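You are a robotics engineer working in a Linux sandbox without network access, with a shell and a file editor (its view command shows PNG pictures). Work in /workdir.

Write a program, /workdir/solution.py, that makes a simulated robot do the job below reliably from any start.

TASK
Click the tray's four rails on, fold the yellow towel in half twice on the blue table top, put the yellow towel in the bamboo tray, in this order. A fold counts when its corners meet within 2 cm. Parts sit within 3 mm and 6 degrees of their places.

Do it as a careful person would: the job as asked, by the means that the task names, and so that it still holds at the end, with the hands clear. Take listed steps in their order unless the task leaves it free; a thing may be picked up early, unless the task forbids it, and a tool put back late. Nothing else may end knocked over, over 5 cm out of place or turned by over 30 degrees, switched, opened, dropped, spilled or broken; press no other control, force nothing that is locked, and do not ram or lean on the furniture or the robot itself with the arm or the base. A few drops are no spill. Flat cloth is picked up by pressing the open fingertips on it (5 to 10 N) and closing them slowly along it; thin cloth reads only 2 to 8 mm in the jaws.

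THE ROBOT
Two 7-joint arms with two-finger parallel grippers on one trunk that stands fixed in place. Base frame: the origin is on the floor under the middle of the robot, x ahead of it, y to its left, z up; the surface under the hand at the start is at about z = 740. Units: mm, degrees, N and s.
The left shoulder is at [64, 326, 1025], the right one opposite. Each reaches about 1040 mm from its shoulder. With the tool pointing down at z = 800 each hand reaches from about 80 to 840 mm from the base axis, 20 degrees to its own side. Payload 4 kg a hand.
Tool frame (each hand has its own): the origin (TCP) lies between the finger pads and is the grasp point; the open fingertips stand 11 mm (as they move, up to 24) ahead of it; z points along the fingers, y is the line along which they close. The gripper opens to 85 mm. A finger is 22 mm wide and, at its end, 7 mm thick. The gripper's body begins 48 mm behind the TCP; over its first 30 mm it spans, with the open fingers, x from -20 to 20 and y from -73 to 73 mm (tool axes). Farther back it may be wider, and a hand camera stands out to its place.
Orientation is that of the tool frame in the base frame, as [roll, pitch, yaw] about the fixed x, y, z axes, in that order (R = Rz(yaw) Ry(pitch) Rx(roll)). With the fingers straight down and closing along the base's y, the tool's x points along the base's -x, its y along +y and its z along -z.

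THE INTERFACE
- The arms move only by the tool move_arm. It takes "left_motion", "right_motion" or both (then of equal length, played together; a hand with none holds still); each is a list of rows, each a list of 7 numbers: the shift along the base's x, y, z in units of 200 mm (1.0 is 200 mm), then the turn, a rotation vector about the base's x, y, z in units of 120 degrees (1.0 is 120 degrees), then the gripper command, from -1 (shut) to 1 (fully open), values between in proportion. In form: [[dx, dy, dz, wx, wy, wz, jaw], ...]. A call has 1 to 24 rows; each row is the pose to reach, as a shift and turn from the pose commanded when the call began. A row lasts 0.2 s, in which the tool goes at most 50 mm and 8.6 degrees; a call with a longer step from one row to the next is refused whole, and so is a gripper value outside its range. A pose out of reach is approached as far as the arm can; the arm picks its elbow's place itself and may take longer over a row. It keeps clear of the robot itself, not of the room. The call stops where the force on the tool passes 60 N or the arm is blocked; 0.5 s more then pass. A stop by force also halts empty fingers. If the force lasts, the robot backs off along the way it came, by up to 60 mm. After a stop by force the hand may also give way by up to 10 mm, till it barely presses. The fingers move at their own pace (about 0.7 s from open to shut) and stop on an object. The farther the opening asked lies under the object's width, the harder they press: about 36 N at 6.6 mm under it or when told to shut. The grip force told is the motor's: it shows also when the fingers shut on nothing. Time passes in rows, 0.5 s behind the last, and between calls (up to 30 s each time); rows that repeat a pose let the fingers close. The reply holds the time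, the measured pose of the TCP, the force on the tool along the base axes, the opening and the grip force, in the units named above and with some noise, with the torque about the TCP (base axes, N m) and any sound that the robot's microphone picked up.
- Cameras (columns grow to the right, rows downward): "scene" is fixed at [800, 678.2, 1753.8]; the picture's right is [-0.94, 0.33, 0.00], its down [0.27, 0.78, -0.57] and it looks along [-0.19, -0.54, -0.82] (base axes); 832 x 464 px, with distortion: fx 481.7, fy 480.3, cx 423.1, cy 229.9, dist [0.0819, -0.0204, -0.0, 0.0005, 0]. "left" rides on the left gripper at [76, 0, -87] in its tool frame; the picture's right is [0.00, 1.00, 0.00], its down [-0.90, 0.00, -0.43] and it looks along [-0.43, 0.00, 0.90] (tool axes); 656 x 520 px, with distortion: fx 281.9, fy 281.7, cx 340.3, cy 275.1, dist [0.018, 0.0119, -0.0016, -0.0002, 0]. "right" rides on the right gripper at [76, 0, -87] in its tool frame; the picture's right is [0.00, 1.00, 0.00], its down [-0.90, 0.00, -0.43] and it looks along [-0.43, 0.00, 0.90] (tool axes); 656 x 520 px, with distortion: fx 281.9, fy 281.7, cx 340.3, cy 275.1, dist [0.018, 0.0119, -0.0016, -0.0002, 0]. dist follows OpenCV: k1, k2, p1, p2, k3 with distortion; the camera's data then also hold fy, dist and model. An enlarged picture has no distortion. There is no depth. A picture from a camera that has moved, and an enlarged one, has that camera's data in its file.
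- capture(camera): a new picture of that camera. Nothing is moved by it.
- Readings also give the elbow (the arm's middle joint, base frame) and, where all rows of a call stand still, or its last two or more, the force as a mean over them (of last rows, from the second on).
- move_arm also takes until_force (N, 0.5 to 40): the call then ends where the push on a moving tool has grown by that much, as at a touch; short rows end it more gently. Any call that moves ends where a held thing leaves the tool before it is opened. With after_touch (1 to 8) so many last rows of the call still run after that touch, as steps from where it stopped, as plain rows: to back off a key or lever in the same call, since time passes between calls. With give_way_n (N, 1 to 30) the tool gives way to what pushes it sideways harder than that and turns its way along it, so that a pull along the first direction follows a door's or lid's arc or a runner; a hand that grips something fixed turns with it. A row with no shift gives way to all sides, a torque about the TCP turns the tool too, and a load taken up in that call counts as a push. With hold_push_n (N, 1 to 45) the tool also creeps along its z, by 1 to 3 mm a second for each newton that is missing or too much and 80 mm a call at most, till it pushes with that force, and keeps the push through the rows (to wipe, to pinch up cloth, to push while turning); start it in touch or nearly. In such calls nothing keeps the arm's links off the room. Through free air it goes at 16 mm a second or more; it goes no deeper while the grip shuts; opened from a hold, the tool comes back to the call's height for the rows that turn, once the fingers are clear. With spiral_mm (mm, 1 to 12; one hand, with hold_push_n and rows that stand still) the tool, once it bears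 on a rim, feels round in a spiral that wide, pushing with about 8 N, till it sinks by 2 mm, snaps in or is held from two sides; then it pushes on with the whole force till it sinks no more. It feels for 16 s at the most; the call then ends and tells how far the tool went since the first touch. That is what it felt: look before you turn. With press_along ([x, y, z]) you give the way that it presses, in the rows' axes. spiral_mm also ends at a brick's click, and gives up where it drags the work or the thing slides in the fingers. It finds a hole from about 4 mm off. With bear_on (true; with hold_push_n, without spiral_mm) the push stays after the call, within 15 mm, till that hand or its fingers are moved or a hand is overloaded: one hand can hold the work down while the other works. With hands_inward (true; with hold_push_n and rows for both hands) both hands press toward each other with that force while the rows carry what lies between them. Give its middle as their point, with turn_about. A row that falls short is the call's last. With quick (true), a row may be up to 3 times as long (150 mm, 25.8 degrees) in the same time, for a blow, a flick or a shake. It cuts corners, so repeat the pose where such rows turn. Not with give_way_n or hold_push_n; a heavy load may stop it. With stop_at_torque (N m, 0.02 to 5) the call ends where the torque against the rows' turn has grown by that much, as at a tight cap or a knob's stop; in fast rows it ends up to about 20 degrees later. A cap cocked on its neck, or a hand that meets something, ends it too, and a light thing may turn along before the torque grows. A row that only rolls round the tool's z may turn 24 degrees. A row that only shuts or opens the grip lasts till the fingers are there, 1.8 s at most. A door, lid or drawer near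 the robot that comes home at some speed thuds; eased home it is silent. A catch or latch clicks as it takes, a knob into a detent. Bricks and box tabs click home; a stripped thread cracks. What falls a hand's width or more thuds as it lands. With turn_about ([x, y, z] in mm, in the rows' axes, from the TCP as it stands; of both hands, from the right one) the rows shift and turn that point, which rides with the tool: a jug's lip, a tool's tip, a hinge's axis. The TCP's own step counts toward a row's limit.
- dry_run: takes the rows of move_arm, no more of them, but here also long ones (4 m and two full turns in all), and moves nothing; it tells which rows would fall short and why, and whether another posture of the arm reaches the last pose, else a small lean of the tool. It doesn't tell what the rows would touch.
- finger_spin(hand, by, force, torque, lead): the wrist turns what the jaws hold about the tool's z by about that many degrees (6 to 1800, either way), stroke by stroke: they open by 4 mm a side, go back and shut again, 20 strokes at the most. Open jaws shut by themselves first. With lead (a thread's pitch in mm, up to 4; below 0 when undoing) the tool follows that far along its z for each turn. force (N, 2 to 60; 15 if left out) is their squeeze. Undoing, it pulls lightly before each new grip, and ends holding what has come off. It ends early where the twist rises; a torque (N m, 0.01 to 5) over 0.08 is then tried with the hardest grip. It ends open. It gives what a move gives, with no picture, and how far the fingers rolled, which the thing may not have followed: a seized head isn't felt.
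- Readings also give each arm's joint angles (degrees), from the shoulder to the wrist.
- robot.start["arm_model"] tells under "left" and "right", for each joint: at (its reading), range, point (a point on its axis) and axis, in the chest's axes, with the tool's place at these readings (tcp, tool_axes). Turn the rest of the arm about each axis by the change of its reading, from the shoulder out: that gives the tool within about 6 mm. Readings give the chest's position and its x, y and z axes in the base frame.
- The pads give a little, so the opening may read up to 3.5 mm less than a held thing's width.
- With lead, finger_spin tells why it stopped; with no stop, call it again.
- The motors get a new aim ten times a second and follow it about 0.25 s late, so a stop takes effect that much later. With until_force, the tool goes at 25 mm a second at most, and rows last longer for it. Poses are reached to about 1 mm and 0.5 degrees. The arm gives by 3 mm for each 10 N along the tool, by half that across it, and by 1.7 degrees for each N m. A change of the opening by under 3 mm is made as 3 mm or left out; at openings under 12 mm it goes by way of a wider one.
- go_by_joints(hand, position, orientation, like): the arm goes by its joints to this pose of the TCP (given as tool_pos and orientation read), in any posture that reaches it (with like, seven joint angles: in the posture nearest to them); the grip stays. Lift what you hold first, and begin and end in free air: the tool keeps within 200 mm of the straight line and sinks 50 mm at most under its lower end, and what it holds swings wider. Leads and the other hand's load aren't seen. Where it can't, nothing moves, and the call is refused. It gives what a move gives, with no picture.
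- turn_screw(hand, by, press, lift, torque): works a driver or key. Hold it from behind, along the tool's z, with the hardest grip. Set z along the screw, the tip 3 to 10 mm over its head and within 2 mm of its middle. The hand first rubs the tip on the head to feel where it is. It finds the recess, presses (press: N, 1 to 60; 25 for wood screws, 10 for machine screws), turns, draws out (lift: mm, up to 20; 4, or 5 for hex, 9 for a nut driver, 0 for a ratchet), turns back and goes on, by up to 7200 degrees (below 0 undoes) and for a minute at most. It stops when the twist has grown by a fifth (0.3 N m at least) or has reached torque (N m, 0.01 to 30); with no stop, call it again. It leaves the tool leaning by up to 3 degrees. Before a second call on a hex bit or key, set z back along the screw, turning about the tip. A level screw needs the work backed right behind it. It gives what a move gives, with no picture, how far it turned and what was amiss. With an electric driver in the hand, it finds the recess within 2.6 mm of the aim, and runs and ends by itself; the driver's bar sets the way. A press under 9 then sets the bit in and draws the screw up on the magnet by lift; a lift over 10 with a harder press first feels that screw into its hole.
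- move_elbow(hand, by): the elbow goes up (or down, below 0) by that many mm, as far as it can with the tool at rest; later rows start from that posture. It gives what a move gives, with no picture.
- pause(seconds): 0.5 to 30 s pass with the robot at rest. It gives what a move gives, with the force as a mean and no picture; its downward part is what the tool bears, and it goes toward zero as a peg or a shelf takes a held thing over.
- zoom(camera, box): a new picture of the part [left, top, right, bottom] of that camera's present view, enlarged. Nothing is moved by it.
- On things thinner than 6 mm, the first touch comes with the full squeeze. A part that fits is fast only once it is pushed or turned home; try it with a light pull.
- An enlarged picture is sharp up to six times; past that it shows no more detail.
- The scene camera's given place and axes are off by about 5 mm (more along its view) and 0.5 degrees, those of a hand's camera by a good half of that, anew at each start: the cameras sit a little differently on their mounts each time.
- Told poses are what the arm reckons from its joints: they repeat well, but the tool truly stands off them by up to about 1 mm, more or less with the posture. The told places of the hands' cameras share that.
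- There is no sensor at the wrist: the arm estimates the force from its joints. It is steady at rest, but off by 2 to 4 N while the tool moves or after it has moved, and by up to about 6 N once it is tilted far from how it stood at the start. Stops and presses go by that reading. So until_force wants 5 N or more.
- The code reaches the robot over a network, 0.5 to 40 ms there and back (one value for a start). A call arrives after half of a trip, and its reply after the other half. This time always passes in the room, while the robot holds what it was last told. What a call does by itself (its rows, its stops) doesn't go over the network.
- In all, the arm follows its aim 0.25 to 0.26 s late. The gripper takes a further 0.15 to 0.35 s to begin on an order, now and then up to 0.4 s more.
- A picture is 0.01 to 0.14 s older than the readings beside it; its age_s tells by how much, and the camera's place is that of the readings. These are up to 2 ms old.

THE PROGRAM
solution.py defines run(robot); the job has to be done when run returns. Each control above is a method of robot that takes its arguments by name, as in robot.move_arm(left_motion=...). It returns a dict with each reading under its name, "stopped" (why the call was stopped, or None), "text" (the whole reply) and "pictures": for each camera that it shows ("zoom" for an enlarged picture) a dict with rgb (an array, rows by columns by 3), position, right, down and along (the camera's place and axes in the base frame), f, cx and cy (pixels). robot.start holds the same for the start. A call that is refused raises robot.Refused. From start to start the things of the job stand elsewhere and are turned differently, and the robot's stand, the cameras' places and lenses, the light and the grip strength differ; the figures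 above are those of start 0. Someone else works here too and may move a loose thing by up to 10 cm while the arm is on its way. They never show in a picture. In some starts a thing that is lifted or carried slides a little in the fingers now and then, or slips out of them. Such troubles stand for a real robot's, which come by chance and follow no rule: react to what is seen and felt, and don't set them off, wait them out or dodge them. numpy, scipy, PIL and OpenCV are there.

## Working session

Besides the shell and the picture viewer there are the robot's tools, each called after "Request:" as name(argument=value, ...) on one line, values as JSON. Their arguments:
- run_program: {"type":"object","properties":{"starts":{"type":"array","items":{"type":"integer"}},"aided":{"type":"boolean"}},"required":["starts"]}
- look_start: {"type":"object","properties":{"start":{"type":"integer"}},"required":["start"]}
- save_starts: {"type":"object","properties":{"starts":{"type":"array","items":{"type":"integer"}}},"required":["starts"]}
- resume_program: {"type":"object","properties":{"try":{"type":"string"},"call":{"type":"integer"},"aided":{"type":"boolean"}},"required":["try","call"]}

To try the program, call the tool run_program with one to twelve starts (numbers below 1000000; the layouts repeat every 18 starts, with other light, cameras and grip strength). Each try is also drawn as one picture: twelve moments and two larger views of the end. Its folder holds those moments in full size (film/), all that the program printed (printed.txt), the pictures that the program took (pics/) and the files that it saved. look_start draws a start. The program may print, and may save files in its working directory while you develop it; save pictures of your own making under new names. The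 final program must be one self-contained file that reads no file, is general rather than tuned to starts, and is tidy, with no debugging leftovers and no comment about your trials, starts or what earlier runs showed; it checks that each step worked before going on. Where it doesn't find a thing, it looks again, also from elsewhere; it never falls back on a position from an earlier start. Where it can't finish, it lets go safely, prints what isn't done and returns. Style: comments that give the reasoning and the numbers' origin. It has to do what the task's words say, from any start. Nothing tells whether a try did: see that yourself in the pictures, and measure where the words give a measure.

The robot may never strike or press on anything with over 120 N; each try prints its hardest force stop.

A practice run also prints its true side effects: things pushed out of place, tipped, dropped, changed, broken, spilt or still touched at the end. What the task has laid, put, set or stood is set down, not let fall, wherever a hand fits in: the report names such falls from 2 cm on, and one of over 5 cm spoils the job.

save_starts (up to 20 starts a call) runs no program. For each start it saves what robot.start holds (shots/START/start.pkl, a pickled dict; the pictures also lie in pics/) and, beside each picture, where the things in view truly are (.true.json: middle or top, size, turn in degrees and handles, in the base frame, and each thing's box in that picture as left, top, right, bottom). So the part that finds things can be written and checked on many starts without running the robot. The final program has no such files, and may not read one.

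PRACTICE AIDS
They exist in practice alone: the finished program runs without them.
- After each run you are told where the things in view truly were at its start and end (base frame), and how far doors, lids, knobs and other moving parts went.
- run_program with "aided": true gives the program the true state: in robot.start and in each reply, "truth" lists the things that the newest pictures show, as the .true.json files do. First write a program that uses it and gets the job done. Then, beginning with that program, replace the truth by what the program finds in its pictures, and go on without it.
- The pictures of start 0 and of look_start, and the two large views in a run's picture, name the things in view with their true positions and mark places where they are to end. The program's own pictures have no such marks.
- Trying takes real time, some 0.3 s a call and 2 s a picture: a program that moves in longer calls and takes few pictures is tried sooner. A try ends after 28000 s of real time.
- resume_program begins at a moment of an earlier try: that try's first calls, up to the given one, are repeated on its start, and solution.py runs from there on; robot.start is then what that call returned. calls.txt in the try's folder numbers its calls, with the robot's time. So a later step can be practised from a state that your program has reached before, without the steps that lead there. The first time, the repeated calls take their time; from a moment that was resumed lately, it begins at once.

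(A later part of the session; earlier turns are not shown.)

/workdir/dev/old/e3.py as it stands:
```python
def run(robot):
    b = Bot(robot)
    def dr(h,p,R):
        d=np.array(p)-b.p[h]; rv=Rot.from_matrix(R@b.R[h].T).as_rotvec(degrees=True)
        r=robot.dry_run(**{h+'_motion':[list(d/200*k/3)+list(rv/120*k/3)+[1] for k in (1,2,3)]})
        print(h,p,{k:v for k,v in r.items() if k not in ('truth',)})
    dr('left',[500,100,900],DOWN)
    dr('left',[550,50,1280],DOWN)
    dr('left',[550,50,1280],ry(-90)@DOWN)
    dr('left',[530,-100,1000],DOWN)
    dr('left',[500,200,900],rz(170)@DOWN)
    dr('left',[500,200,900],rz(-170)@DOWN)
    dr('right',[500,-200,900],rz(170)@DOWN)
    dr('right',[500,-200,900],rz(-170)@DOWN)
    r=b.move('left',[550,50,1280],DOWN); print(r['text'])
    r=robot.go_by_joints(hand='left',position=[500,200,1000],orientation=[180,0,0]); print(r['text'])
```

```bash
cd /workdir; sed -n '/def pinch/,$p' dev/old/towelwork_crease.py | head -150; grep -n "middle\|ridge" dev/old/towelwork[12].py | head -30; sed -n 50,64p dev/e3.py; grep -l "first_fold\|FOLD1" runs/0[2-5]*/log.txt | head -40
```

```text
def pinch(bench, cloth, middle, heading, gap, span, creep=(0.0, 0.0)):
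    """Press the open fingertips on the cloth and shut them along it. With creep, a level direction,
    the hands move so that the finger on that side stands still."""
    press_down(bench, cloth, abreast(middle, heading, gap, TABLE_Z + 12, opening=span))
    bench.move(**{h: [changed(bench.q[h], opening=w, shift=at(creep, 0) * (span - w) / 2)
                      for w in np.linspace(span - 4, 0, int(span / 5))] for h in HANDS}, rest=2, hold_push_n=7)
    if min(bench.width(h) for h in HANDS) < 0.8:
        unpinch(bench, span, creep)
        raise Mishap("the fingers missed the cloth")


def unpinch(bench, span, creep=(0.0, 0.0)):
    """The pinch in reverse: the pressed fingertips draw the ridge flat as they open."""
    bench.move(**{h: bench.q[h] for h in HANDS}, rest=6, hold_push_n=5)
    bench.move(**{h: [changed(bench.q[h], opening=w, shift=at(creep, 0) * (bench.width(h) - w) / 2)
                      for w in np.linspace(8, span, int(span / 5))] for h in HANDS}, rest=2, hold_push_n=5)


def let_go(bench):
    low = [h for h in HANDS if bench.q[h][2] < CARRY_Z or bench.q[h][6] < 30]
    if low:
        bench.move(**{h: changed(bench.q[h], opening=max(bench.q[h][6], 50)) for h in low})
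        for hand in low:
            bench.lift(hand, CARRY_Z + 40)


# ---------------------------------------------------------------- spreading the towel

CORNERS = np.array([(1, -1), (1, 1), (-1, 1), (-1, -1)])      # by the signs of x and y


def between(a, b):
    """Middle and heading for the hands at two points: the left one takes what lies left, or farther out."""
    return (a + b) / 2, 55 + wrap(angle(a - b) - 55, 180)


def slide(bench, cloth, tracks):
    """Press shut fingertips on the cloth and slide them along one or two tracks of equal length.
    A pinch near a corner would curl it for good; a fingertip just slips once the cloth is taut."""
    if len(tracks) == 2:
        heading = between(tracks[0][0], tracks[1][0])[1]
        tracks = dict(zip(HANDS, sorted(tracks, key=lambda t: -t[0] @ way(heading))))
        # Side by side the hands need 150 mm; for less they lean apart.
        lean = max(0.0, 150 - dist(tracks["left"][0], tracks["right"][0])) / 4 * way(heading)
    else:
        heading, lean = 90.0, np.zeros(2)
        tracks = {min(HANDS, key=lambda h: dist(SHOULDER[h][:2], np.mean(tracks[0], axis=0))): tracks[0]}

    def fingertip(hand, xy, z):
        return reaching(hand, at(xy, z), heading - 90, -SIDE[hand] * lean, 0)

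    press_down(bench, cloth, {h: fingertip(h, t[0], TABLE_Z + 8) for h, t in tracks.items()})
    bench.move(**{h: [fingertip(h, xy, tip_of(bench.q[h])[2]) for xy in t[1:]] for h, t in tracks.items()},
               step=12, hold_push_n=7, press_along=DOWN)
    bench.move(**{h: fingertip(h, tip_of(bench.q[h]), CARRY_Z) for h in tracks})
    bench.move(**{h: changed(bench.q[h], opening=85) for h in tracks})


def handle(bench, cloth, corner):
    """Where to press on the cloth to draw out that corner (signs of x and y), and how surely it is one."""
    out = (cloth.outline - cloth.middle) * corner
    merit = out.sum(1) / 280 + cloth.pointed
    merit[(out.min(1) < 0) | (tray_gap(bench, cloth.outline) < 40) | (bench.inside(cloth.outline) < 10)] = -1
    k = merit.argmax()
    return cloth.outline[k] + 16 * unit(cloth.inner(k) - cloth.outline[k]), max(cloth.pointed[k], 0.3) * (merit[k] > 0)


def draw_out(bench, cloth, size, drawn):
    """Slide the two corners that gain most by it to where the flat towel has them. drawn counts, for each
    corner, how much it has been drawn lately: one that did not follow must not be tried for ever."""
    half = size / 2
    centre = np.array([near_x(bench) + half[0], free_y(bench, size[1], 80)])
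    starts, sure = map(np.array, zip(*(handle(bench, cloth, corner) for corner in CORNERS)))
    goals = centre + CORNERS * (half - 12)
    best = (0.0, None, None)
    for picks in ([0, 1], [1, 2], [2, 3], [3, 0], [0, 2], [1, 3], [0], [1], [2], [3]):
        if sure[picks].min() == 0 or (len(picks) == 2 and dist(*starts[picks]) < 70):
            continue
        # Cloth can't be pushed. So the hands part first, and then go on only along the line between them.
        shift = np.zeros(2)
        for k in picks:
            shift = np.where((starts[k] - goals[k] - shift) * CORNERS[k] > 0, starts[k] - goals[k], shift)
        ends = goals[picks] + shift * (CORNERS[picks].sum(0) != 0)
        gain = sure[picks] ** 2 / (1 + drawn[picks]) @ np.minimum(np.linalg.norm(ends - starts[picks], axis=1) + 5, 120)
        # A pull along a diagonal shears the weave.
        gain *= 0.6 if picks in ([0, 2], [1, 3]) else 1
        if gain > best[0]:
            best = (gain, picks, [[starts[k], goals[k] + shift, end] for k, end in zip(picks, ends)])
    if best[1] is None:
        raise Mishap("no corner of the towel can be reached")
    slide(bench, cloth, best[2])
    drawn /= 2
    drawn[best[1]] += 1
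    bench.towel = (centre + cloth.middle) / 2


def unroll(bench, cloth, shape, k):
    """Slide that side of the cloth inward: a flap folded under it clings to the table and rolls out."""
    a, b = shape.side(k)
    inward, along = unit(shape.side_middle(k + 2) - shape.side_middle(k)), unit(b - a)
    # The flaps that are left at this stage are up to 50 mm deep, and take twice that to roll out.
    slide(bench, cloth, [[(a + b) / 2 + s * along + depth * inward for depth in (70, 190)] for s in (-110, 110)])


def spread(bench):
    """Work the towel until it lies flat and square within reach: a fold is only as true as that."""
    drawn, unrolled, before = np.zeros(4), np.zeros(4), 0.0
    for stroke in range(24):
        cloth = see_towel(bench)
        shape = cloth.shape(0)
        size = TOWEL if shape.size[0] > 380 else TOWEL[::-1]
        short = np.tile(size[::-1], 2) - shape.lengths
        # A flat towel measures within 7 mm in every way; a stubborn one is allowed more by and by.
        allowed = 8 + max(stroke - 9, 0)
        tucked = shape.faults.max() > allowed or short.max() > allowed + 2
        if not tucked and shape.skew < allowed + 3 and shape.corners[:, 0].min() < near_x(bench) + 15:
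            return cloth, shape
        try:
            if tucked and 0.8 < cloth.area < before + 0.08:
                k = np.argmax(shape.faults + np.maximum(np.roll(short, 1), np.roll(short, -1)) / 2 - 15 * unrolled)
                unroll(bench, cloth, shape, k)
                unrolled[k] += 1
                drawn[:], before = 0, 0.0
            else:
                draw_out(bench, cloth, size, drawn)
                before = cloth.area
        except Mishap as mishap:
            print("Trying again, because", mishap)
            let_go(bench)
    raise Stuck("the towel would not lie flat")


# ---------------------------------------------------------------- folding

def fold(bench, cloth, shape, place, direction, inset, span=66.0):
    """Pinch up the line that halves the cloth's length near both its ends, so that the halves hang down
    together, and lay them down about that place, their free ends pointing in that direction."""
    k = shape.size.argmin()
    width, length = np.sort(shape.size)
    middle, heading = between(shape.side_middle(k), shape.side_middle(k + 2))
    gap, hang, ahead = width - 2 * inset, (length - span) / 2, way(direction)
    pinch(bench, cloth, middle, heading, gap, span)
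    room = np.abs(ahead) * (length / 4 + 25) + np.abs(across(ahead)) * width / 2
    bench.towel = np.array([max(place[0], near_x(bench) + room[0] - 10), free_y(bench, 2 * room[1], place[1])]) - 25 * ahead
    end = bench.towel + ahead * (length / 4 - hang + 10)
    top = TABLE_Z + hang + 45
    carry(bench, [abreast(middle, heading, gap, top)], 20)
    carry(bench, swing_round((middle, heading, top), (end + ahead * (hang + 85), direction + 90, top - 15), gap), 20)
    # The hems touch down at a flat angle, so that they trail instead of stubbing. In the end the
    # fingers tip over with the ridge that they hold, and draw back off it.
dev/old/towelwork1.py:12:    """x of the near hem and y of the middle for a towel that lies between the tray and the top's left edge."""
dev/old/towelwork1.py:30:            if cloth.whole and dist(cloth.middle, xy) < 70:
dev/old/towelwork1.py:32:            xy, distance = cloth.middle, min(distance + 70 * (not cloth.whole), 560.0)
dev/old/towelwork1.py:36:def abreast(middle, heading, gap, z, lean=(0.0, 0.0), opening=0.0):
dev/old/towelwork1.py:38:    return {h: reaching(h, at(middle + SIDE[h] * way(heading) * gap / 2, z), heading, np.asarray(lean, float), opening)
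dev/old/towelwork1.py:63:    """The pinch in reverse: the pressed fingertips draw the ridge flat as they open."""
dev/old/towelwork1.py:104:    near, middle_y = work_place(bench)
dev/old/towelwork1.py:107:    away = np.sign((cloth.middle - left.point) @ inward)    # the way it is laid, so that the same face stays up
dev/old/towelwork1.py:117:                  abreast((near + 150, middle_y), 90, gap, 1100)], 30)
dev/old/towelwork1.py:122:    carry(bench, [abreast((start, middle_y), 90, gap, TABLE_Z + depth + 35), abreast((end, middle_y), 90, gap, TABLE_Z + 25)])
dev/old/towelwork1.py:124:        carry(bench, [abreast((end + 10 * away, middle_y), 90, gap, TABLE_Z + 25), abreast((end - 8 * away, middle_y), 90, gap, TABLE_Z + 6),
dev/old/towelwork1.py:125:                      abreast((end + 15 * away, middle_y), 90, gap, TABLE_Z + 5)], 8)
dev/old/towelwork1.py:128:        carry(bench, [abreast((end + 15 * away, middle_y), 90, gap, TABLE_Z + 8)])
dev/old/towelwork1.py:130:    return np.array([near + (depth + inset + 25) / 2, middle_y])
dev/old/towelwork2.py:35:            bench.towel = cloth.middle
dev/old/towelwork2.py:36:            if cloth.whole and dist(cloth.middle, xy) < 100:
dev/old/towelwork2.py:38:            xy, distance = cloth.middle, min(distance + 70 * (not cloth.whole), 560.0)
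dev/old/towelwork2.py:42:def abreast(middle, heading, gap, z, lean=(0.0, 0.0), opening=0.0):
dev/old/towelwork2.py:44:    return {h: reaching(h, at(middle + SIDE[h] * way(heading) * gap / 2, z), heading, np.asarray(lean, float), opening)
dev/old/towelwork2.py:65:    """Stations from one (middle, heading, z) to another that keep the cloth between the hands taut."""
dev/old/towelwork2.py:70:def pinch(bench, cloth, middle, heading, gap, span, creep=(0.0, 0.0)):
dev/old/towelwork2.py:73:    press_down(bench, cloth, abreast(middle, heading, gap, TABLE_Z + 12, opening=span))
dev/old/towelwork2.py:82:    """The pinch in reverse: the pressed fingertips draw the ridge flat as they open."""
dev/old/towelwork2.py:101:    out = (cloth.outline - cloth.middle) * corner
dev/old/towelwork2.py:153:            along, inward = unit(stop - start), unit(shape.side_middle(k + 2) - shape.side_middle(k))
dev/old/towelwork2.py:175:    middle, heading = between(*crease)
dev/old/towelwork2.py:177:    pinch(bench, cloth, middle, heading, gap, span)
dev/old/towelwork2.py:182:    carry(bench, swing_round((middle, heading, top), (end + ahead * (hang + 35), direction + 90, top), gap), 20)
dev/old/towelwork2.py:183:    # The fingers tip over with the ridge that they hold, and draw back off it.
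dev/old/towelwork2.py:199:    held = shape.side_middle(2) + ahead * (lap + span)
def restow(A,S,depth=48,al=26,margin=12,lean=4,push=12,pic=1,x1=600,y=80):
    b,a=S.side(0); e=unit(a-b); d=across(e); hd=angle(e)
    E={'left':a-al*e,'right':b+al*e}
    P=edge_pinch(A,E,d,outw(hd),depth,margin,lean,push,pic); c=show(A,' pinched',0)
    L=S.size[0]-depth; gap=dist(*P.values()); mid=(P['left']+P['right'])/2; X=np.array([1.,0]); o=np.array([x1-L,y])
    go(A,[pair(mid+d*.5*L,hd,gap,L*.9),pair(o-40*X,90,gap,L+50)],step=15); show(A,' up',0); zoom(A,(*o,800),160)
    go(A,[pair(o-30*X,90,gap,L+15),pair(o+10*X,90,gap,L-8),pair(o+L*X,90,gap,18),pair(o+L*X,90,gap,4)],step=15); show(A,' down',0)
    go(A,[pair(o+(L+10)*X,90,gap,4,36)]); go(A,[pair(o+(L+10)*X,90,gap,70,36)],step=15); go(A,[pair(o+(L+10)*X,90,gap,70,85)]); show(A,'STOW',0)
    if pic: zp(A,HANDS)
def ahead_of(w): return 24-13*(w/85)**2
def scoop_pose(p,z,d,hd,lean,w):
    q=pose(at(p,740+z),hd,lean*d,w); n=at(d*np.cos(np.radians(lean)),np.sin(np.radians(lean)))
    q[:3]+=n*w/2-ahead_of(w)*axes(q)[:,2]; return q
def sfold2(A,S,o=(500,0),H=135,depth=42,al=14,lift=55,LE=58,bite=26,pic=1,zend=14):
    a,b=S.side(3); e=unit(a-b); d=-across(e); hd=90+wrap(angle(e)-90); z0=1+7*np.sin(np.radians(LE))
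runs/042_start19/log.txt
runs/044_start36/log.txt
runs/044_start38/log.txt
runs/044_start39/log.txt
runs/044_start41/log.txt
runs/044_start42/log.txt
runs/044_start46/log.txt
runs/044_start47/log.txt
runs/044_start51/log.txt
runs/051_start58/log.txt
runs/051_start59/log.txt
runs/051_start62/log.txt
runs/051_start64/log.txt
runs/051_start66/log.txt
runs/051_start71/log.txt
runs/055_start71/log.txt
runs/056_start71/log.txt
runs/057_start71/log.txt
runs/058_start71/log.txt
```

```bash
cd /workdir; for i in 9 10 11 12 13 14 15 16; do echo "### e$i"; cat dev/old/e$i.py | cut -c1-200; done; sed -n 1,73p dev/old/ex.py | cut -c1-200
```

```text
### e9
def run(robot):
    A = Arms(robot); A.q['right'][3]=0; A.q['left'][3]=0
    r=robot.capture(camera='scene'); S=View(r['pictures']['scene'])
    c=tw(robot,'start','left')
    L,R=c[0,:2],c[1,:2]; e=unit(L-R); n=-across(e)
    G=dict(left=L-22*e+26*n,right=R+22*e+26*n); H=dict(left=angle(e),right=angle(-e))
    pinch2(A,G,H); tw(robot,'pinched'); robot.capture(camera='left'); robot.capture(camera='right')
    gap=dist(G['left'],G['right'])+4; y=180
    P=lambda x,z,lean=0: both(A,[x,y],90,gap,z,90,-90,lean)
    path(A,[P(560,900),P(690,1075)],step=25); tw(robot,'hang'); robot.capture(camera='left')
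    path(A,[P(700,1040),P(400,752)],step=20); tw(robot,'laid')
    robot.capture(camera='left'); robot.capture(camera='right')
    for h in HANDS: unpinch(A,h)
    A.move(right=pose([450,-280,1020],0))
    c=top(A,robot,'left',[540,170])
### e10
def run(robot):
    A = Arms(robot); A.q['right'][3]=0; A.q['left'][3]=0
    c=tw(robot,'start','left')
    L,R=c[3,:2],c[2,:2]; e=unit(L-R); n=across(e)
    G=dict(left=L-22*e+26*n,right=R+22*e+26*n); H=dict(left=angle(e),right=angle(-e))
    pinch2(A,G,H); tw(robot,'pinched'); robot.capture(camera='left'); robot.capture(camera='right')
    gap=dist(G['left'],G['right']); y=180
    P=lambda x,z,lean=0: both(A,[x,y],90,gap,z,90,-90,lean)
    path(A,[P(600,900),P(620,1060)],step=25); tw(robot,'hang')
    log(gap); gap=taut(A); log(gap); gap-=1.5
    tw(robot,'taut'); robot.capture(camera='left')
    path(A,[P(680,1030),P(500,870)],step=15); c=tw(robot,'half')
    robot.capture(camera='left'); robot.capture(camera='right')
    x=(c[0,0]+c[1,0])/2-26
    path(A,[P(x-70,810),P(x-20,775)],step=15); c=tw(robot,'near')
    robot.capture(camera='left'); robot.capture(camera='right')
    x=(c[0,0]+c[1,0])/2-26; y=(c[0,1]+c[1,1])/2
    path(A,[P(x,755)],step=10); c=tw(robot,'down')
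    unpinch2(A)
    A.move(right=pose([450,-280,1020],0))
    c=top(A,robot,'left',[540,170])
### e11
def run(robot):
    A = Arms(robot); A.q['right'][3]=0; A.q['left'][3]=0
    r=robot.capture(camera='scene'); S=View(r['pictures']['scene'])
    c=tw(robot,'start','left')
    A.move(left=pose([450,400,1020],0))
    g=np.array([592,-30+26.]); h='right'
    pinch2(A,{h:g},{h:0}); tw(robot,'pinched'); robot.capture(camera=h)
    P=lambda y,z,x=560: reaching(h,[x,y,z],0,opening=0)
    A.move(right=[P(60,900,580),P(60,1050),P(0,1200)],step=25); brief(A,h); c=tw(robot,'hang'); zoom_at(robot,S,[560,0,950],300)
    L=tip_of(A.q[h])[2]-c[[0,3],2].mean(); log('L',L)
    A.move(right=[P(-20,745+L),P(-20+215,740+L-205)],step=15); c=tw(robot,'half'); robot.capture(camera=h)
    yh=c[[0,3],1].mean(); R=(L-26)/2; yc=yh+26+R-4
    A.move(right=[P(yc-R*np.cos(a),750+R*np.sin(a)) for a in np.radians([80,60,45,30])],step=15); c=tw(robot,'30'); robot.capture(camera=h)
    A.move(right=[P(yc-R*np.cos(a),750+R*np.sin(a)) for a in np.radians([15,3])],step=15); c=tw(robot,'down'); robot.capture(camera=h)
    unpinch(A,h)
    c=top(A,robot,h,[560,80],950); zoom_at(robot,S,[560,80,740],200)
    g=np.array([c[:,0].mean()-72,c[:,1].max()+26])
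    pinch2(A,{h:g},{h:0}); tw(robot,'pinched'); robot.capture(camera=h)
    A.move(right=[P(60,900),P(60,1030)],step=25); brief(A,h); c=tw(robot,'hang'); zoom_at(robot,S,[560,60,950],200)
    T=np.array([611,-247.]); d=way(43)
    Q=lambda s,z: reaching(h,at(T+s*d,z),133,opening=0)
    A.move(right=Q(110,1030),step=25); tw(robot,'over')
    A.move(right=[Q(115,748+190),Q(-85,765)],step=15); tw(robot,'in'); robot.capture(camera=h)
    unpinch(A,h)
    c=top(A,robot,h,T,950)
### e12
def run(robot):
    A = Arms(robot); A.q['right'][3]=0; A.q['left'][3]=0
    flip=dict(left=0,right=0)
    c=sfold(A,robot,([2],[1]),([3],[0]),460,660,130,flip)
    R=c[[0,1],:2].mean(0)-[228,0]
    c=sfold(A,robot,([0,1],[0,1],R),([2,3],),320,640,130,flip)
### e13
def run(robot):
    A = Arms(robot); A.q['right'][3]=0; A.q['left'][3]=0
    r=robot.capture(camera='scene'); S=View(r['pictures']['scene'])
    A.move(left=pose([450,400,1020],0))
    cycle(A,robot,S,'right',[635,-24+62],[0,-1],50,'both on, sym',pin=0,hd=0)
    A.move(right=pose([450,-280,1020],0))
    cycle(A,robot,S,'left',[648,424-45],[0,1],56,'fence, pinned, tilt 2',pin=1,tilt=2,hd=0)
    cycle(A,robot,S,'left',[665-75,270],[1,0],62,'both on, pinned 10N',pin=1,push=10,hd=90)
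    cycle(A,robot,S,'left',[678-45,110],[1,0],56,'fence sym',pin=0,tilt=2,hd=90)
    top(A,robot,'left',[580,190],1000)
### e14
def run(robot):
    A = Arms(robot); A.q['right'][3]=97; A.q['left'][3]=85; A.q['right'][6]=0
    r=robot.capture(camera='scene'); S=View(r['pictures']['scene'])
    A.grip('left',45); A.move(left=changed(A.q['left'],shift=(0,0,100)))
    c=top(A,robot,'left',[560,170],1000)
    e=unit((c[1]-c[2])[:2]); n=across(e)*np.sign(across(e)@(c[3]-c[2])[:2]); g=c[2,:2]+25*e+29*n
    hl=heading_near('left',g,angle(-e),180); pinch(A,'left',g,hl,50)
    hl2=hl+wrap(90-angle(-e)); hr=97; gap=240; y=140
    path(A,[both(A,[540,50],40,gap,900,hl,hr,0),both(A,[480,y],90,gap,1200,hl2,hr,0)],step=25); tw(robot,'edge')
    gap=taut(A)-2; log(gap)
    path(A,[both(A,[400,y],90,gap,1170,hl2,hr,0),both(A,[830,y],90,gap,755,hl2,hr,0)],step=20); tw(robot,'laid')
    A.move(**{h:changed(A.q[h],opening=40) for h in HANDS})
    A.move(**{h:changed(A.q[h],shift=(0,0,120)) for h in HANDS})
    A.move(right=pose([450,-280,1020],0))
    c=top(A,robot,'left',[620,y],1070)
    e=unit((c[3]-c[0])[:2]); n=-across(e)
    cfold(A,robot,S,c[3,:2]-22*e+229*n,c[0,:2]+22*e+229*n,50,458,660,100)
### e15
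def run(robot):
    A = Arms(robot); A.q['right'][3]=0; A.q['left'][3]=0; flip=dict(left=0,right=0)
    r=robot.capture(camera='scene'); S=View(r['pictures']['scene'])
    c=tw(robot,'start'); L,R=c[2,:2],c[1,:2]+[10,0]; n=across(unit(L-R)); y=130
    mid,dirn,gap=grab(A,L,R,n,flip)
    P=lambda x,z:pair([x,y],90,gap,z,flip)
    path(A,[pair(mid+n*100,dirn,gap,900,flip),pair([540,y],(dirn+90)/2,gap,1140,flip),P(480,1190)],step=25)
    gap=taut(A)-2
    path(A,[P(390,1160),P(810,755)],step=20); tw(robot,'laid')
    A.move(**{h:changed(A.q[h],opening=40) for h in HANDS})
    A.move(**{h:changed(A.q[h],shift=(0,0,120)) for h in HANDS})
    A.move(right=pose([450,-280,1020],0))
    c=top(A,robot,'left',[660,y],1070)
    e=unit((c[3]-c[0])[:2]); n=-across(e)
    cfold(A,robot,S,c[3,:2]-22*e+229*n,c[0,:2]+22*e+229*n,50,458,760,100)
### e16
def run(robot):
    A = Arms(robot); A.q['right'][3]=0; A.q['left'][3]=0
    r=robot.capture(camera='scene'); S=View(r['pictures']['scene'])
    c=cfold(A,robot,S,np.array([708,112.]),np.array([546,108.]),80,312,720,90)
    A.move(left=pose([450,400,1020],0))
    h='right'; xc=720-156+8
    gpinch(A,h,[xc+52,90],[-1,0],72,pin=0,tilt=3,hd=90); tw(robot,'pinched',h)
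    A.move(right=reaching(h,[xc+60,90,930],90,opening=0),step=15); brief(A,h); c=tw(robot,'hang'); zoom_at(robot,S,[xc+60,90,860],170); robot.capture(camera=h)
    T=np.array([611,-247.]); d=way(133)
    Q=lambda s,z,l=0: reaching(h,at(T+s*d,z),43,l*d,opening=0)
    A.move(right=Q(70,960),step=25); tw(robot,'over')
    A.move(right=[Q(75,748+135),Q(-60,765,15)],step=15); tw(robot,'in'); robot.capture(camera=h)
    A.grip(h,40); A.move(right=changed(A.q[h],shift=(0,0,100)))
    c=top(A,robot,h,T,950)
def pinch(A,h,xy,hd,span=50,top=775,push=7,n=10,strict=True):
    A.move(**{h:reaching(h,at(xy,top+80),hd,opening=span)})
    q=reaching(h,at(xy,top),hd,opening=span)
    A.move(**{h:q})
    A.move(**{h:changed(q,shift=(0,0,730-top))},step=5,until_force=6)
    A.move(**{h:[changed(A.q[h],opening=w) for w in np.linspace(span-3,0,n)]},rest=2,hold_push_n=push); brief(A,h,'shut')
    if A.width(h)<0.8 and strict: raise Stuck('pinch')
def top(A,robot,h,xy,z=1050):
    A.move(**{h:reaching(h,at(xy,z),0)}); return tw(robot,'top',h)
def both(A,mid,dirn,gap,z,hl,hr,lean=15,**k):
    d=way(dirn)
    return dict(left=reaching('left',at(np.array(mid)+d*gap/2,z),hl,-lean*d,0),right=reaching('right',at(np.array(mid)-d*gap/2,z),hr,lean*d,0))
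def path(A,steps,**k):
    A.move(left=[s['left'] for s in steps],right=[s['right'] for s in steps],**k); brief(A,'left'); brief(A,'right')
def zoom_at(robot,view,point,mm=120,cam='scene'):
    u,v=view.pixels(np.array(point,float)); r=mm*view.K[0,0]/dist(point,view.place)
    return robot.zoom(camera=cam,box=[int(u-r),int(v-r*.7),int(u+r),int(v+r*.7)])
def pinch2(A,G,H,span=50,top=765,push=7,n=10):
    hs=list(G)
    A.move(**{h:reaching(h,at(G[h],top+80),H[h],opening=span) for h in hs})
    q={h:reaching(h,at(G[h],top-10),H[h],opening=span) for h in hs}
    A.move(**q)
    for h in hs:
        A.move(**{h:changed(q[h],shift=(0,0,730-top))},step=5,until_force=6)
        A.move(**{h:[changed(A.q[h],opening=w) for w in np.linspace(span-3,0,n)]},rest=2,hold_push_n=push); brief(A,h,'shut')
def unpinch(A,h,span=50,push=5,n=10):
    A.move(**{h:changed(A.q[h],shift=(0,0,-25))},step=5,until_force=5); brief(A,h,'touch')
    A.move(**{h:[changed(A.q[h],opening=w) for w in np.linspace(4,span,n)]},rest=2,hold_push_n=push); brief(A,h,'opened')
    A.move(**{h:changed(A.q[h],shift=(0,0,60))})
def taut(A,N=5):
    d=unit(A.q['left'][:3]-A.q['right'][:3])
    A.move(left=changed(A.q['left'],shift=20*d),right=changed(A.q['right'],shift=-20*d),step=1.5,until_force=N); brief(A,'left','taut'); brief(A,'right','taut')
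    return dist(tip_of(A.q['left']),tip_of(A.q['right']))
def unpinch2(A,span=50,push=5,n=10):
    for h in HANDS: A.move(**{h:changed(A.q[h],shift=(0,0,-25))},step=5,until_force=5)
    A.move(**{h:[changed(A.q[h],opening=w) for w in np.linspace(4,span,n)] for h in HANDS},rest=2,hold_push_n=push); brief(A,'left','opened'); brief(A,'right','opened')
    A.move(**{h:changed(A.q[h],shift=(0,0,60)) for h in HANDS})
SPAN,INSET,ALONG=50,29,22
def pair(mid,dirn,gap,z,flip,opening=0):
    d=way(dirn); mid=np.array(mid,float)
    return dict(left=reaching('left',at(mid+d*gap/2,z),dirn+flip['left'],opening=opening),right=reaching('right',at(mid-d*gap/2,z),dirn+flip['right'],opening=opening))
def grab(A,L,R,n,flip,push=7):
    e=unit(L-R); mid=(L+R)/2+INSET*n; gap=dist(L,R)-2*ALONG
    P=lambda z:pair(mid,angle(e),gap,z,flip,SPAN)
    A.move(**P(850)); brief(A,'left'); brief(A,'right'); joints(A)
    A.move(**P(750))
    A.move(left=A.q['left'],right=A.q['right'],rest=6,hold_push_n=push); brief(A,'left','down'); brief(A,'right','down')
    A.move(**{h:[changed(A.q[h],opening=w) for w in np.linspace(SPAN-3,0,10)] for h in HANDS},rest=2,hold_push_n=push); brief(A,'left','shut'); brief(A,'right','shut')
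    return mid,angle(e),gap
def iron(A,hands,out,push=6,span=64):
    A.move(**{h:A.q[h] for h in hands},rest=8,hold_push_n=push)
    for h in hands: brief(A,h,'down')
    A.move(**{h:[changed(A.q[h],opening=w,shift=at(out,0)*(w-A.width(h))/2) for w in np.linspace(8,span,14)] for h in hands},rest=2,hold_push_n=push)
    for h in hands: brief(A,h,'opened')
    A.move(**{h:changed(A.q[h],shift=(0,0,70)) for h in hands})
def sfold(A,robot,held,free,D,xh,y,flip):
    c=tw(robot,'start'); L,R=c[held[0],:2].mean(0),c[held[1],:2].mean(0)
    if len(held)>2: R=held[2]
    n=across(unit(L-R))
    mid,dirn,gap=grab(A,L,R,n,flip); tw(robot,'pinched'); robot.capture(camera='left'); robot.capture(camera='right')
    s=INSET+SPAN/2; Lh=D-s
    P=lambda x,z:pair([x,y],90,gap,z,flip)
    path(A,[pair(mid+n*100,dirn,gap,900,flip),pair([540,y],(dirn+90)/2,gap,740+Lh,flip),P(560,780+Lh)],step=25); tw(robot,'hang')
    g=taut(A); log(gap,g); gap=g-2
    path(A,[P(xh,770+Lh)],step=20); tw(robot,'taut'); robot.capture(camera='left')
    Rr=D/2-s
    path(A,[P(xh,740+Lh),P(xh-D/2+5,745+Rr+12)],step=15); c=tw(robot,'half'); robot.capture(camera='left'); robot.capture(camera='right')
    B=c[free[0],:2].mean(0); log('B',B)
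    xc=B[0]-D/2; y=B[1]-ALONG-gap/2
    path(A,[P(xc+Rr*np.cos(a),747+Rr*np.sin(a)) for a in np.radians([75,60,45,30,15,3])],step=15); tw(robot,'down'); robot.capture(camera='left')
    iron(A,HANDS,np.array([1.,0]))
    A.move(right=pose([450,-280,1020],0))
    return top(A,robot,'left',[xh-D/4-20,y],950)
```

```bash
cd /workdir; sed -n '/^def fold/,$p' dev/old/towelwork_crease.py | tail -42; for r in runs/051_start58 runs/051_start59 runs/051_start62 runs/051_start64 runs/051_start66 runs/051_start71 ; do echo == $r; sed -n '/SPREAD/,$p' $r/log.txt | grep -v "reset\|drag_tray\|^$" | cut -c1-150 | head -12; done
```

```text
def fold(bench, cloth, shape, place, direction, inset, span=66.0):
    """Pinch up the line that halves the cloth's length near both its ends, so that the halves hang down
    together, and lay them down about that place, their free ends pointing in that direction."""
    k = shape.size.argmin()
    width, length = np.sort(shape.size)
    middle, heading = between(shape.side_middle(k), shape.side_middle(k + 2))
    gap, hang, ahead = width - 2 * inset, (length - span) / 2, way(direction)
    pinch(bench, cloth, middle, heading, gap, span)
    room = np.abs(ahead) * (length / 4 + 25) + np.abs(across(ahead)) * width / 2
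    bench.towel = np.array([max(place[0], near_x(bench) + room[0] - 10), free_y(bench, 2 * room[1], place[1])]) - 25 * ahead
    end = bench.towel + ahead * (length / 4 - hang + 10)
    top = TABLE_Z + hang + 45
    carry(bench, [abreast(middle, heading, gap, top)], 20)
    carry(bench, swing_round((middle, heading, top), (end + ahead * (hang + 85), direction + 90, top - 15), gap), 20)
    # The hems touch down at a flat angle, so that they trail instead of stubbing. In the end the
    # fingers tip over with the ridge that they hold, and draw back off it.
    carry(bench, [abreast(end + ahead * s, direction + 90, gap, TABLE_Z + z, ahead * lean)
                  for s, z, lean in ((hang + 10, hang - 5, 0), (0.4 * hang + 5, 0.4 * hang + 5, 18), (0, 12, 32))], 15)
    bench.move(**{h: changed(bench.q[h], opening=22) for h in HANDS})
    bench.move(**{h: [changed(bench.q[h], shift=at(-50 * ahead, z), lean=ahead * lean) for z, lean in ((28, 25), (130, 0))]
                  for h in HANDS}, step=18)
    let_go(bench)


def stow(bench, cloth):
    """Carry the twice folded towel into the tray, which stands crosswise within reach of both hands."""
    shape = cloth.shape(-20)
    span, gap, lap = 85.0, shape.size[1] - 52, 26.0
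    free = shape.size[0] - span - lap
    heading = angle(np.subtract(*shape.side(2)))
    ahead = way(heading - 90)
    held = shape.side_middle(2) + ahead * (lap + span)
    pinch(bench, cloth, held - ahead * span / 2, heading, gap, span, ahead)
    turn = 90 + wrap(bench.tray[2] - 90, 180)
    inward = way(turn - 90)
    goal = bench.tray[:2] + inward * (shape.size[0] / 2 - free)
    carry(bench, [abreast(held + 0.6 * free * ahead, heading, gap, TABLE_Z + free + 10)]
          + swing_round((held + free * ahead, heading, 900), (goal + inward * free, turn, 900), gap), 15)
    carry(bench, [abreast(goal + inward * s, turn, gap, FLOOR_Z + z) for s, z in ((free, free + 15), (-8, lap + 8), (5, 10), (0, 9))], 15)
    unpinch(bench, span, inward)
    bench.towel = bench.tray[:2]
    let_go(bench)
== runs/051_start58
[250 406s] SPREAD [445.7 313.8 451.2 315.2] [4.1 4.4 4.9 4.9] 4.92
[254 413s] < press_down None [670.6 106.6] [416.3 107.2]
[256 419s]   pinched [[-157,-195,2],[-150,195,1],[161,194,3],[151,-195,1]] (390 311 389 308 502 493) w 3.20 2.40 z 1 31
[258 423s]   carried [[-158,-9,38],[-140,-5,35],[170,-1,57],[150,-2,36]] (19 311 29 308 329 290) w 3.20 2.40 z 231 261
[261 429s]   carried [[-157,9,29],[-135,21,26],[175,6,54],[150,6,28]] (25 311 36 307 333 285) w 3.20 2.40 z 222 251
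[264 435s]   carried [[-159,186,1],[-145,195,3],[168,186,2],[150,192,2]] (17 313 19 309 327 295) w 3.20 2.40 z 12 39
[273 444s] see 0.51 [[568,-90,741],[584,-85,743],[779,160,742],[772,142,742]] (17 313 19 309 327 295) 0.50 771
[273 444s] FOLD1 [328.8 208.  319.7 234.5] [10.6  6.6  4.7 10.6] 16.9
[275 448s]   STOP stopped in row 19 (right hand): the arm was blocked (hand on the other arm) None
[275 453s] FAILED r h in HANDS})
    ~~~~~~~~~~~~~~^^^^^^^^^^^^^^^^^^^^^^^^^^^^^^^^^^^^^^^^^^^^^^^^^^^^^^^^^^^^^^^^^^^^^^^^^^^^^^^^^^^^^^^^^^^^
  File "solution.py", line 331, in go_empty
== runs/051_start59
[259 424s] SPREAD [451.9 308.7 456.3 317.1] [3.1 5.1 5.1 3.3] 8.32
[263 430s] < press_down None [673.6  80.1] [420.   82.2]
[265 441s]   pinched [[-162,-186,1],[-151,195,1],[165,192,3],[151,-198,1]] (382 316 390 313 500 496) w 3.20 3.80 z 2 25
[267 444s]   carried [[-166,-14,49],[-153,-11,49],[159,24,40],[137,-58,46]] (13 314 85 306 327 294) w 3.20 3.80 z 234 258
[269 449s]   carried [[-160,-18,33],[-150,-4,37],[163,10,33],[147,-24,30]] (17 313 38 306 324 297) w 3.20 3.50 z 224 247
[272 456s]   carried [[-158,163,1],[-154,190,1],[162,192,3],[142,108,1]] (28 316 86 305 322 307) w 3.20 3.50 z 12 32
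[283 469s] see 0.50 [[550,-85,741],[574,-98,741],[779,141,743],[702,181,741]] (27 315 87 306 322 307) 0.49 767
[283 469s] FOLD1 [324.9 213.8 313.7 225.6] [8.8 5.3 7.  8.8] 4.05
[288 480s] < press_down None [535.3 137.3] [645.8  42. ]
[290 492s]   pinched [[-80,-130,1],[-108,-125,1],[-111,124,1],[-33,121,1]] (28 249 78 255 256 258) w 4.80 4.80 z 3 32
[292 495s]   carried [[-85,-4,21],[-102,-11,42],[-120,15,50],[-80,-8,23]] (28 33 53 6 49 29) w 4.50 4.80 z 165 194
[294 499s]   carried [[-81,-13,13],[-88,-23,31],[-100,-2,20],[-68,-22,15]] (21 27 39 16 23 26) w 4.50 4.50 z 157 187
== runs/051_start62
[270 436s] SPREAD [454.8 311.5 445.2 318.4] [5.8 4.4 4.4 5.8] 8.94
[274 444s] < press_down None [682.6  81.9] [426.8  81.1]
[276 451s]   pinched [[-159,-198,1],[-151,197,1],[166,190,1],[158,-194,1]] (395 317 384 317 506 499) w 3.20 11.2 z 1 29
[278 454s]   carried [[-164,8,35],[-131,4,20],[181,-11,61],[137,-11,30]] (37 315 54 302 347 269) w 3.20 10.8 z 231 254
[280 459s]   carried [[-170,1,28],[-126,0,10],[182,-20,60],[142,-16,18]] (47 313 58 312 354 268) w 3.20 10.8 z 222 243
[283 465s]   carried [[-172,176,1],[-132,215,1],[183,180,1],[143,197,2]] (56 316 43 316 355 275) w 3.20 10.4 z 12 32
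[294 477s] see 0.54 [[552,-105,741],[608,-99,741],[784,164,741],[771,123,741]] (56 316 43 316 355 275) 0.54 758
[294 477s] FOLD1 [362.5 213.9 315.  249.2] [46.  10.2 10.2 46. ] 23.6
[299 489s] < press_down None [535.7 132.3] [655.4  34.9]
[301 498s]   pinched [[-96,-143,1],[-128,-101,1],[-111,141,1],[-122,104,2]] (53 243 39 248 285 205) w 3.20 4.40 z 2 34
[303 501s]   carried [[-81,-19,16],[-123,-14,68],[-104,1,35],[-116,-7,66]] (67 41 34 62 36 11) w 3.20 4.40 z 175 207
[305 506s]   carried [[-81,-12,11],[-104,-25,59],[-108,10,32],[-106,1,49]] (55 44 19 47 41 28) w 2.90 4.40 z 167 197
== runs/051_start64
[306 469s] SPREAD [450.3 313.8 448.3 316. ] [3.7 4.5 3.  3.4] 7.91
[310 475s] < press_down None [672.4  76.7] [417.4  81.3]
[312 483s]   pinched [[-156,-203,1],[-151,200,1],[164,193,2],[157,-196,1]] (403 315 389 313 510 501) w 2.40 11.2 z 1 33
[314 486s]   carried [[-151,-13,19],[-151,22,34],[160,13,36],[162,-4,35]] (38 312 17 314 313 315) w 2.40 11.2 z 231 261
[316 490s]   carried [[-150,4,9],[-146,17,24],[166,9,35],[163,5,29]] (20 313 8 314 317 309) w 2.40 11.2 z 222 251
[319 496s]   carried [[-151,206,1],[-148,196,3],[163,194,3],[164,192,2]] (11 311 2 315 314 312) w 2.40 11.2 z 12 38
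[328 506s] see 0.52 [[590,-109,741],[582,-100,743],[780,141,743],[779,143,741]] (12 312 3 315 314 313) 0.51 754
[328 506s] FOLD1 [316.5 228.4 321.8 228.3] [3.8 3.8 3.7 3. ] 1.86
[333 517s] < press_down None [535.4 134.5] [656.2  41. ]
[335 526s]   pinched [[-118,-126,1],[-107,-125,3],[-112,124,3],[-108,134,2]] (11 249 10 260 250 259) w 4.40 4.40 z 2 33
[337 528s]   carried [[-113,3,36],[-105,-1,40],[-110,11,43],[-84,2,7]] (10 13 45 41 11 39) w 4.40 3.20 z 166 199
[339 532s]   carried [[-103,-23,30],[-90,-25,34],[-108,26,35],[-82,-10,1]] (14 54 55 38 49 37) w 4.10 3.20 z 157 189
== runs/051_start66
[227 357s] SPREAD [447.8 312.6 444.6 316.2] [3.7 4.3 3.6 3.7] 2.62
[231 363s] < press_down None [673.9  79.3] [419.7  77.8]
[233 370s]   pinched [[-160,-193,1],[-156,192,1],[156,195,1],[155,-197,6]] (385 312 392 315 501 498) w 2.90 2.40 z 2 31
[235 373s]   carried [[-166,-17,44],[-154,-4,39],[154,4,32],[149,-2,32]] (18 308 8 315 321 303) w 2.90 2.40 z 229 259
[237 377s]   carried [[-164,-9,31],[-152,-6,29],[158,8,28],[151,1,25]] (13 310 10 315 322 303) w 2.90 2.40 z 220 250
[240 384s]   carried [[-164,185,1],[-155,191,1],[158,195,2],[154,193,1]] (11 313 5 318 322 309) w 2.90 2.40 z 12 38
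[249 393s] see 0.49 [[564,-104,741],[576,-101,741],[779,136,742],[775,134,741]] (12 312 5 318 322 308) 0.48 768
[249 393s] FOLD1 [322.7 215.6 318.2 215.8] [ 9.6  4.3 13.5  9.6] 6.27
[254 405s] < press_down None [538.7 121. ] [657.6  44.3]
[255 405s]   STOP stopped in row 3 (right hand): the held thing left the tool None
[255 407s] FAILED ^^^^^^^
                      for w in np.linspace(span - 4, 0, int(span / 5))] for h in HANDS}, rest=2, hold_push_n=7)
== runs/051_start71
[182 310s] SPREAD [453.3 311.6 453.6 314.6] [3.4 3.9 7.5 7.5] 0.03
[186 317s] < press_down None [671.1  80.3] [419.1  79.9]
[188 327s]   pinched [[-162,-196,1],[-154,188,1],[156,191,1],[153,-202,1]] (384 310 393 315 501 496) w 3.20 2.30 z 1 33
[190 330s]   carried [[-172,-8,40],[-153,3,41],[156,-6,40],[141,-9,27]] (22 309 20 313 328 295) w 2.30 2.00 z 234 266
[192 335s]   carried [[-171,5,29],[-150,11,31],[159,-2,34],[141,-4,19]] (22 309 23 313 330 292) w 2.30 2.00 z 223 255
[195 342s]   carried [[-173,188,1],[-155,192,2],[157,195,1],[141,205,1]] (19 311 19 315 330 296) w 2.30 2.00 z 11 42
[206 353s] see 0.52 [[560,-112,741],[575,-100,742],[777,136,741],[775,118,741]] (19 311 18 315 330 296) 0.51 756
[206 353s] FOLD1 [329.8 224.5 318.8 228.9] [10.1 10.1  7.8  6.7] 4.36
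[211 365s] < press_down None [533.6 132.8] [647.1  34.2]
[213 373s]   pinched [[-118,-125,1],[-120,-106,2],[-111,134,1],[-118,126,1]] (19 240 11 251 259 232) w 8.50 10.4 z 2 28
[215 375s]   carried [[-21,-60,1],[-95,-18,48],[-107,14,32],[-20,37,2]] (97 37 95 96 117 104) w 3.20 10.4 z 169 189
[217 379s]   carried [[-3,-111,1],[-77,4,46],[-103,3,26],[31,-17,1]] (144 33 138 100 153 119) w 3.20 2.90 z 160 189
```

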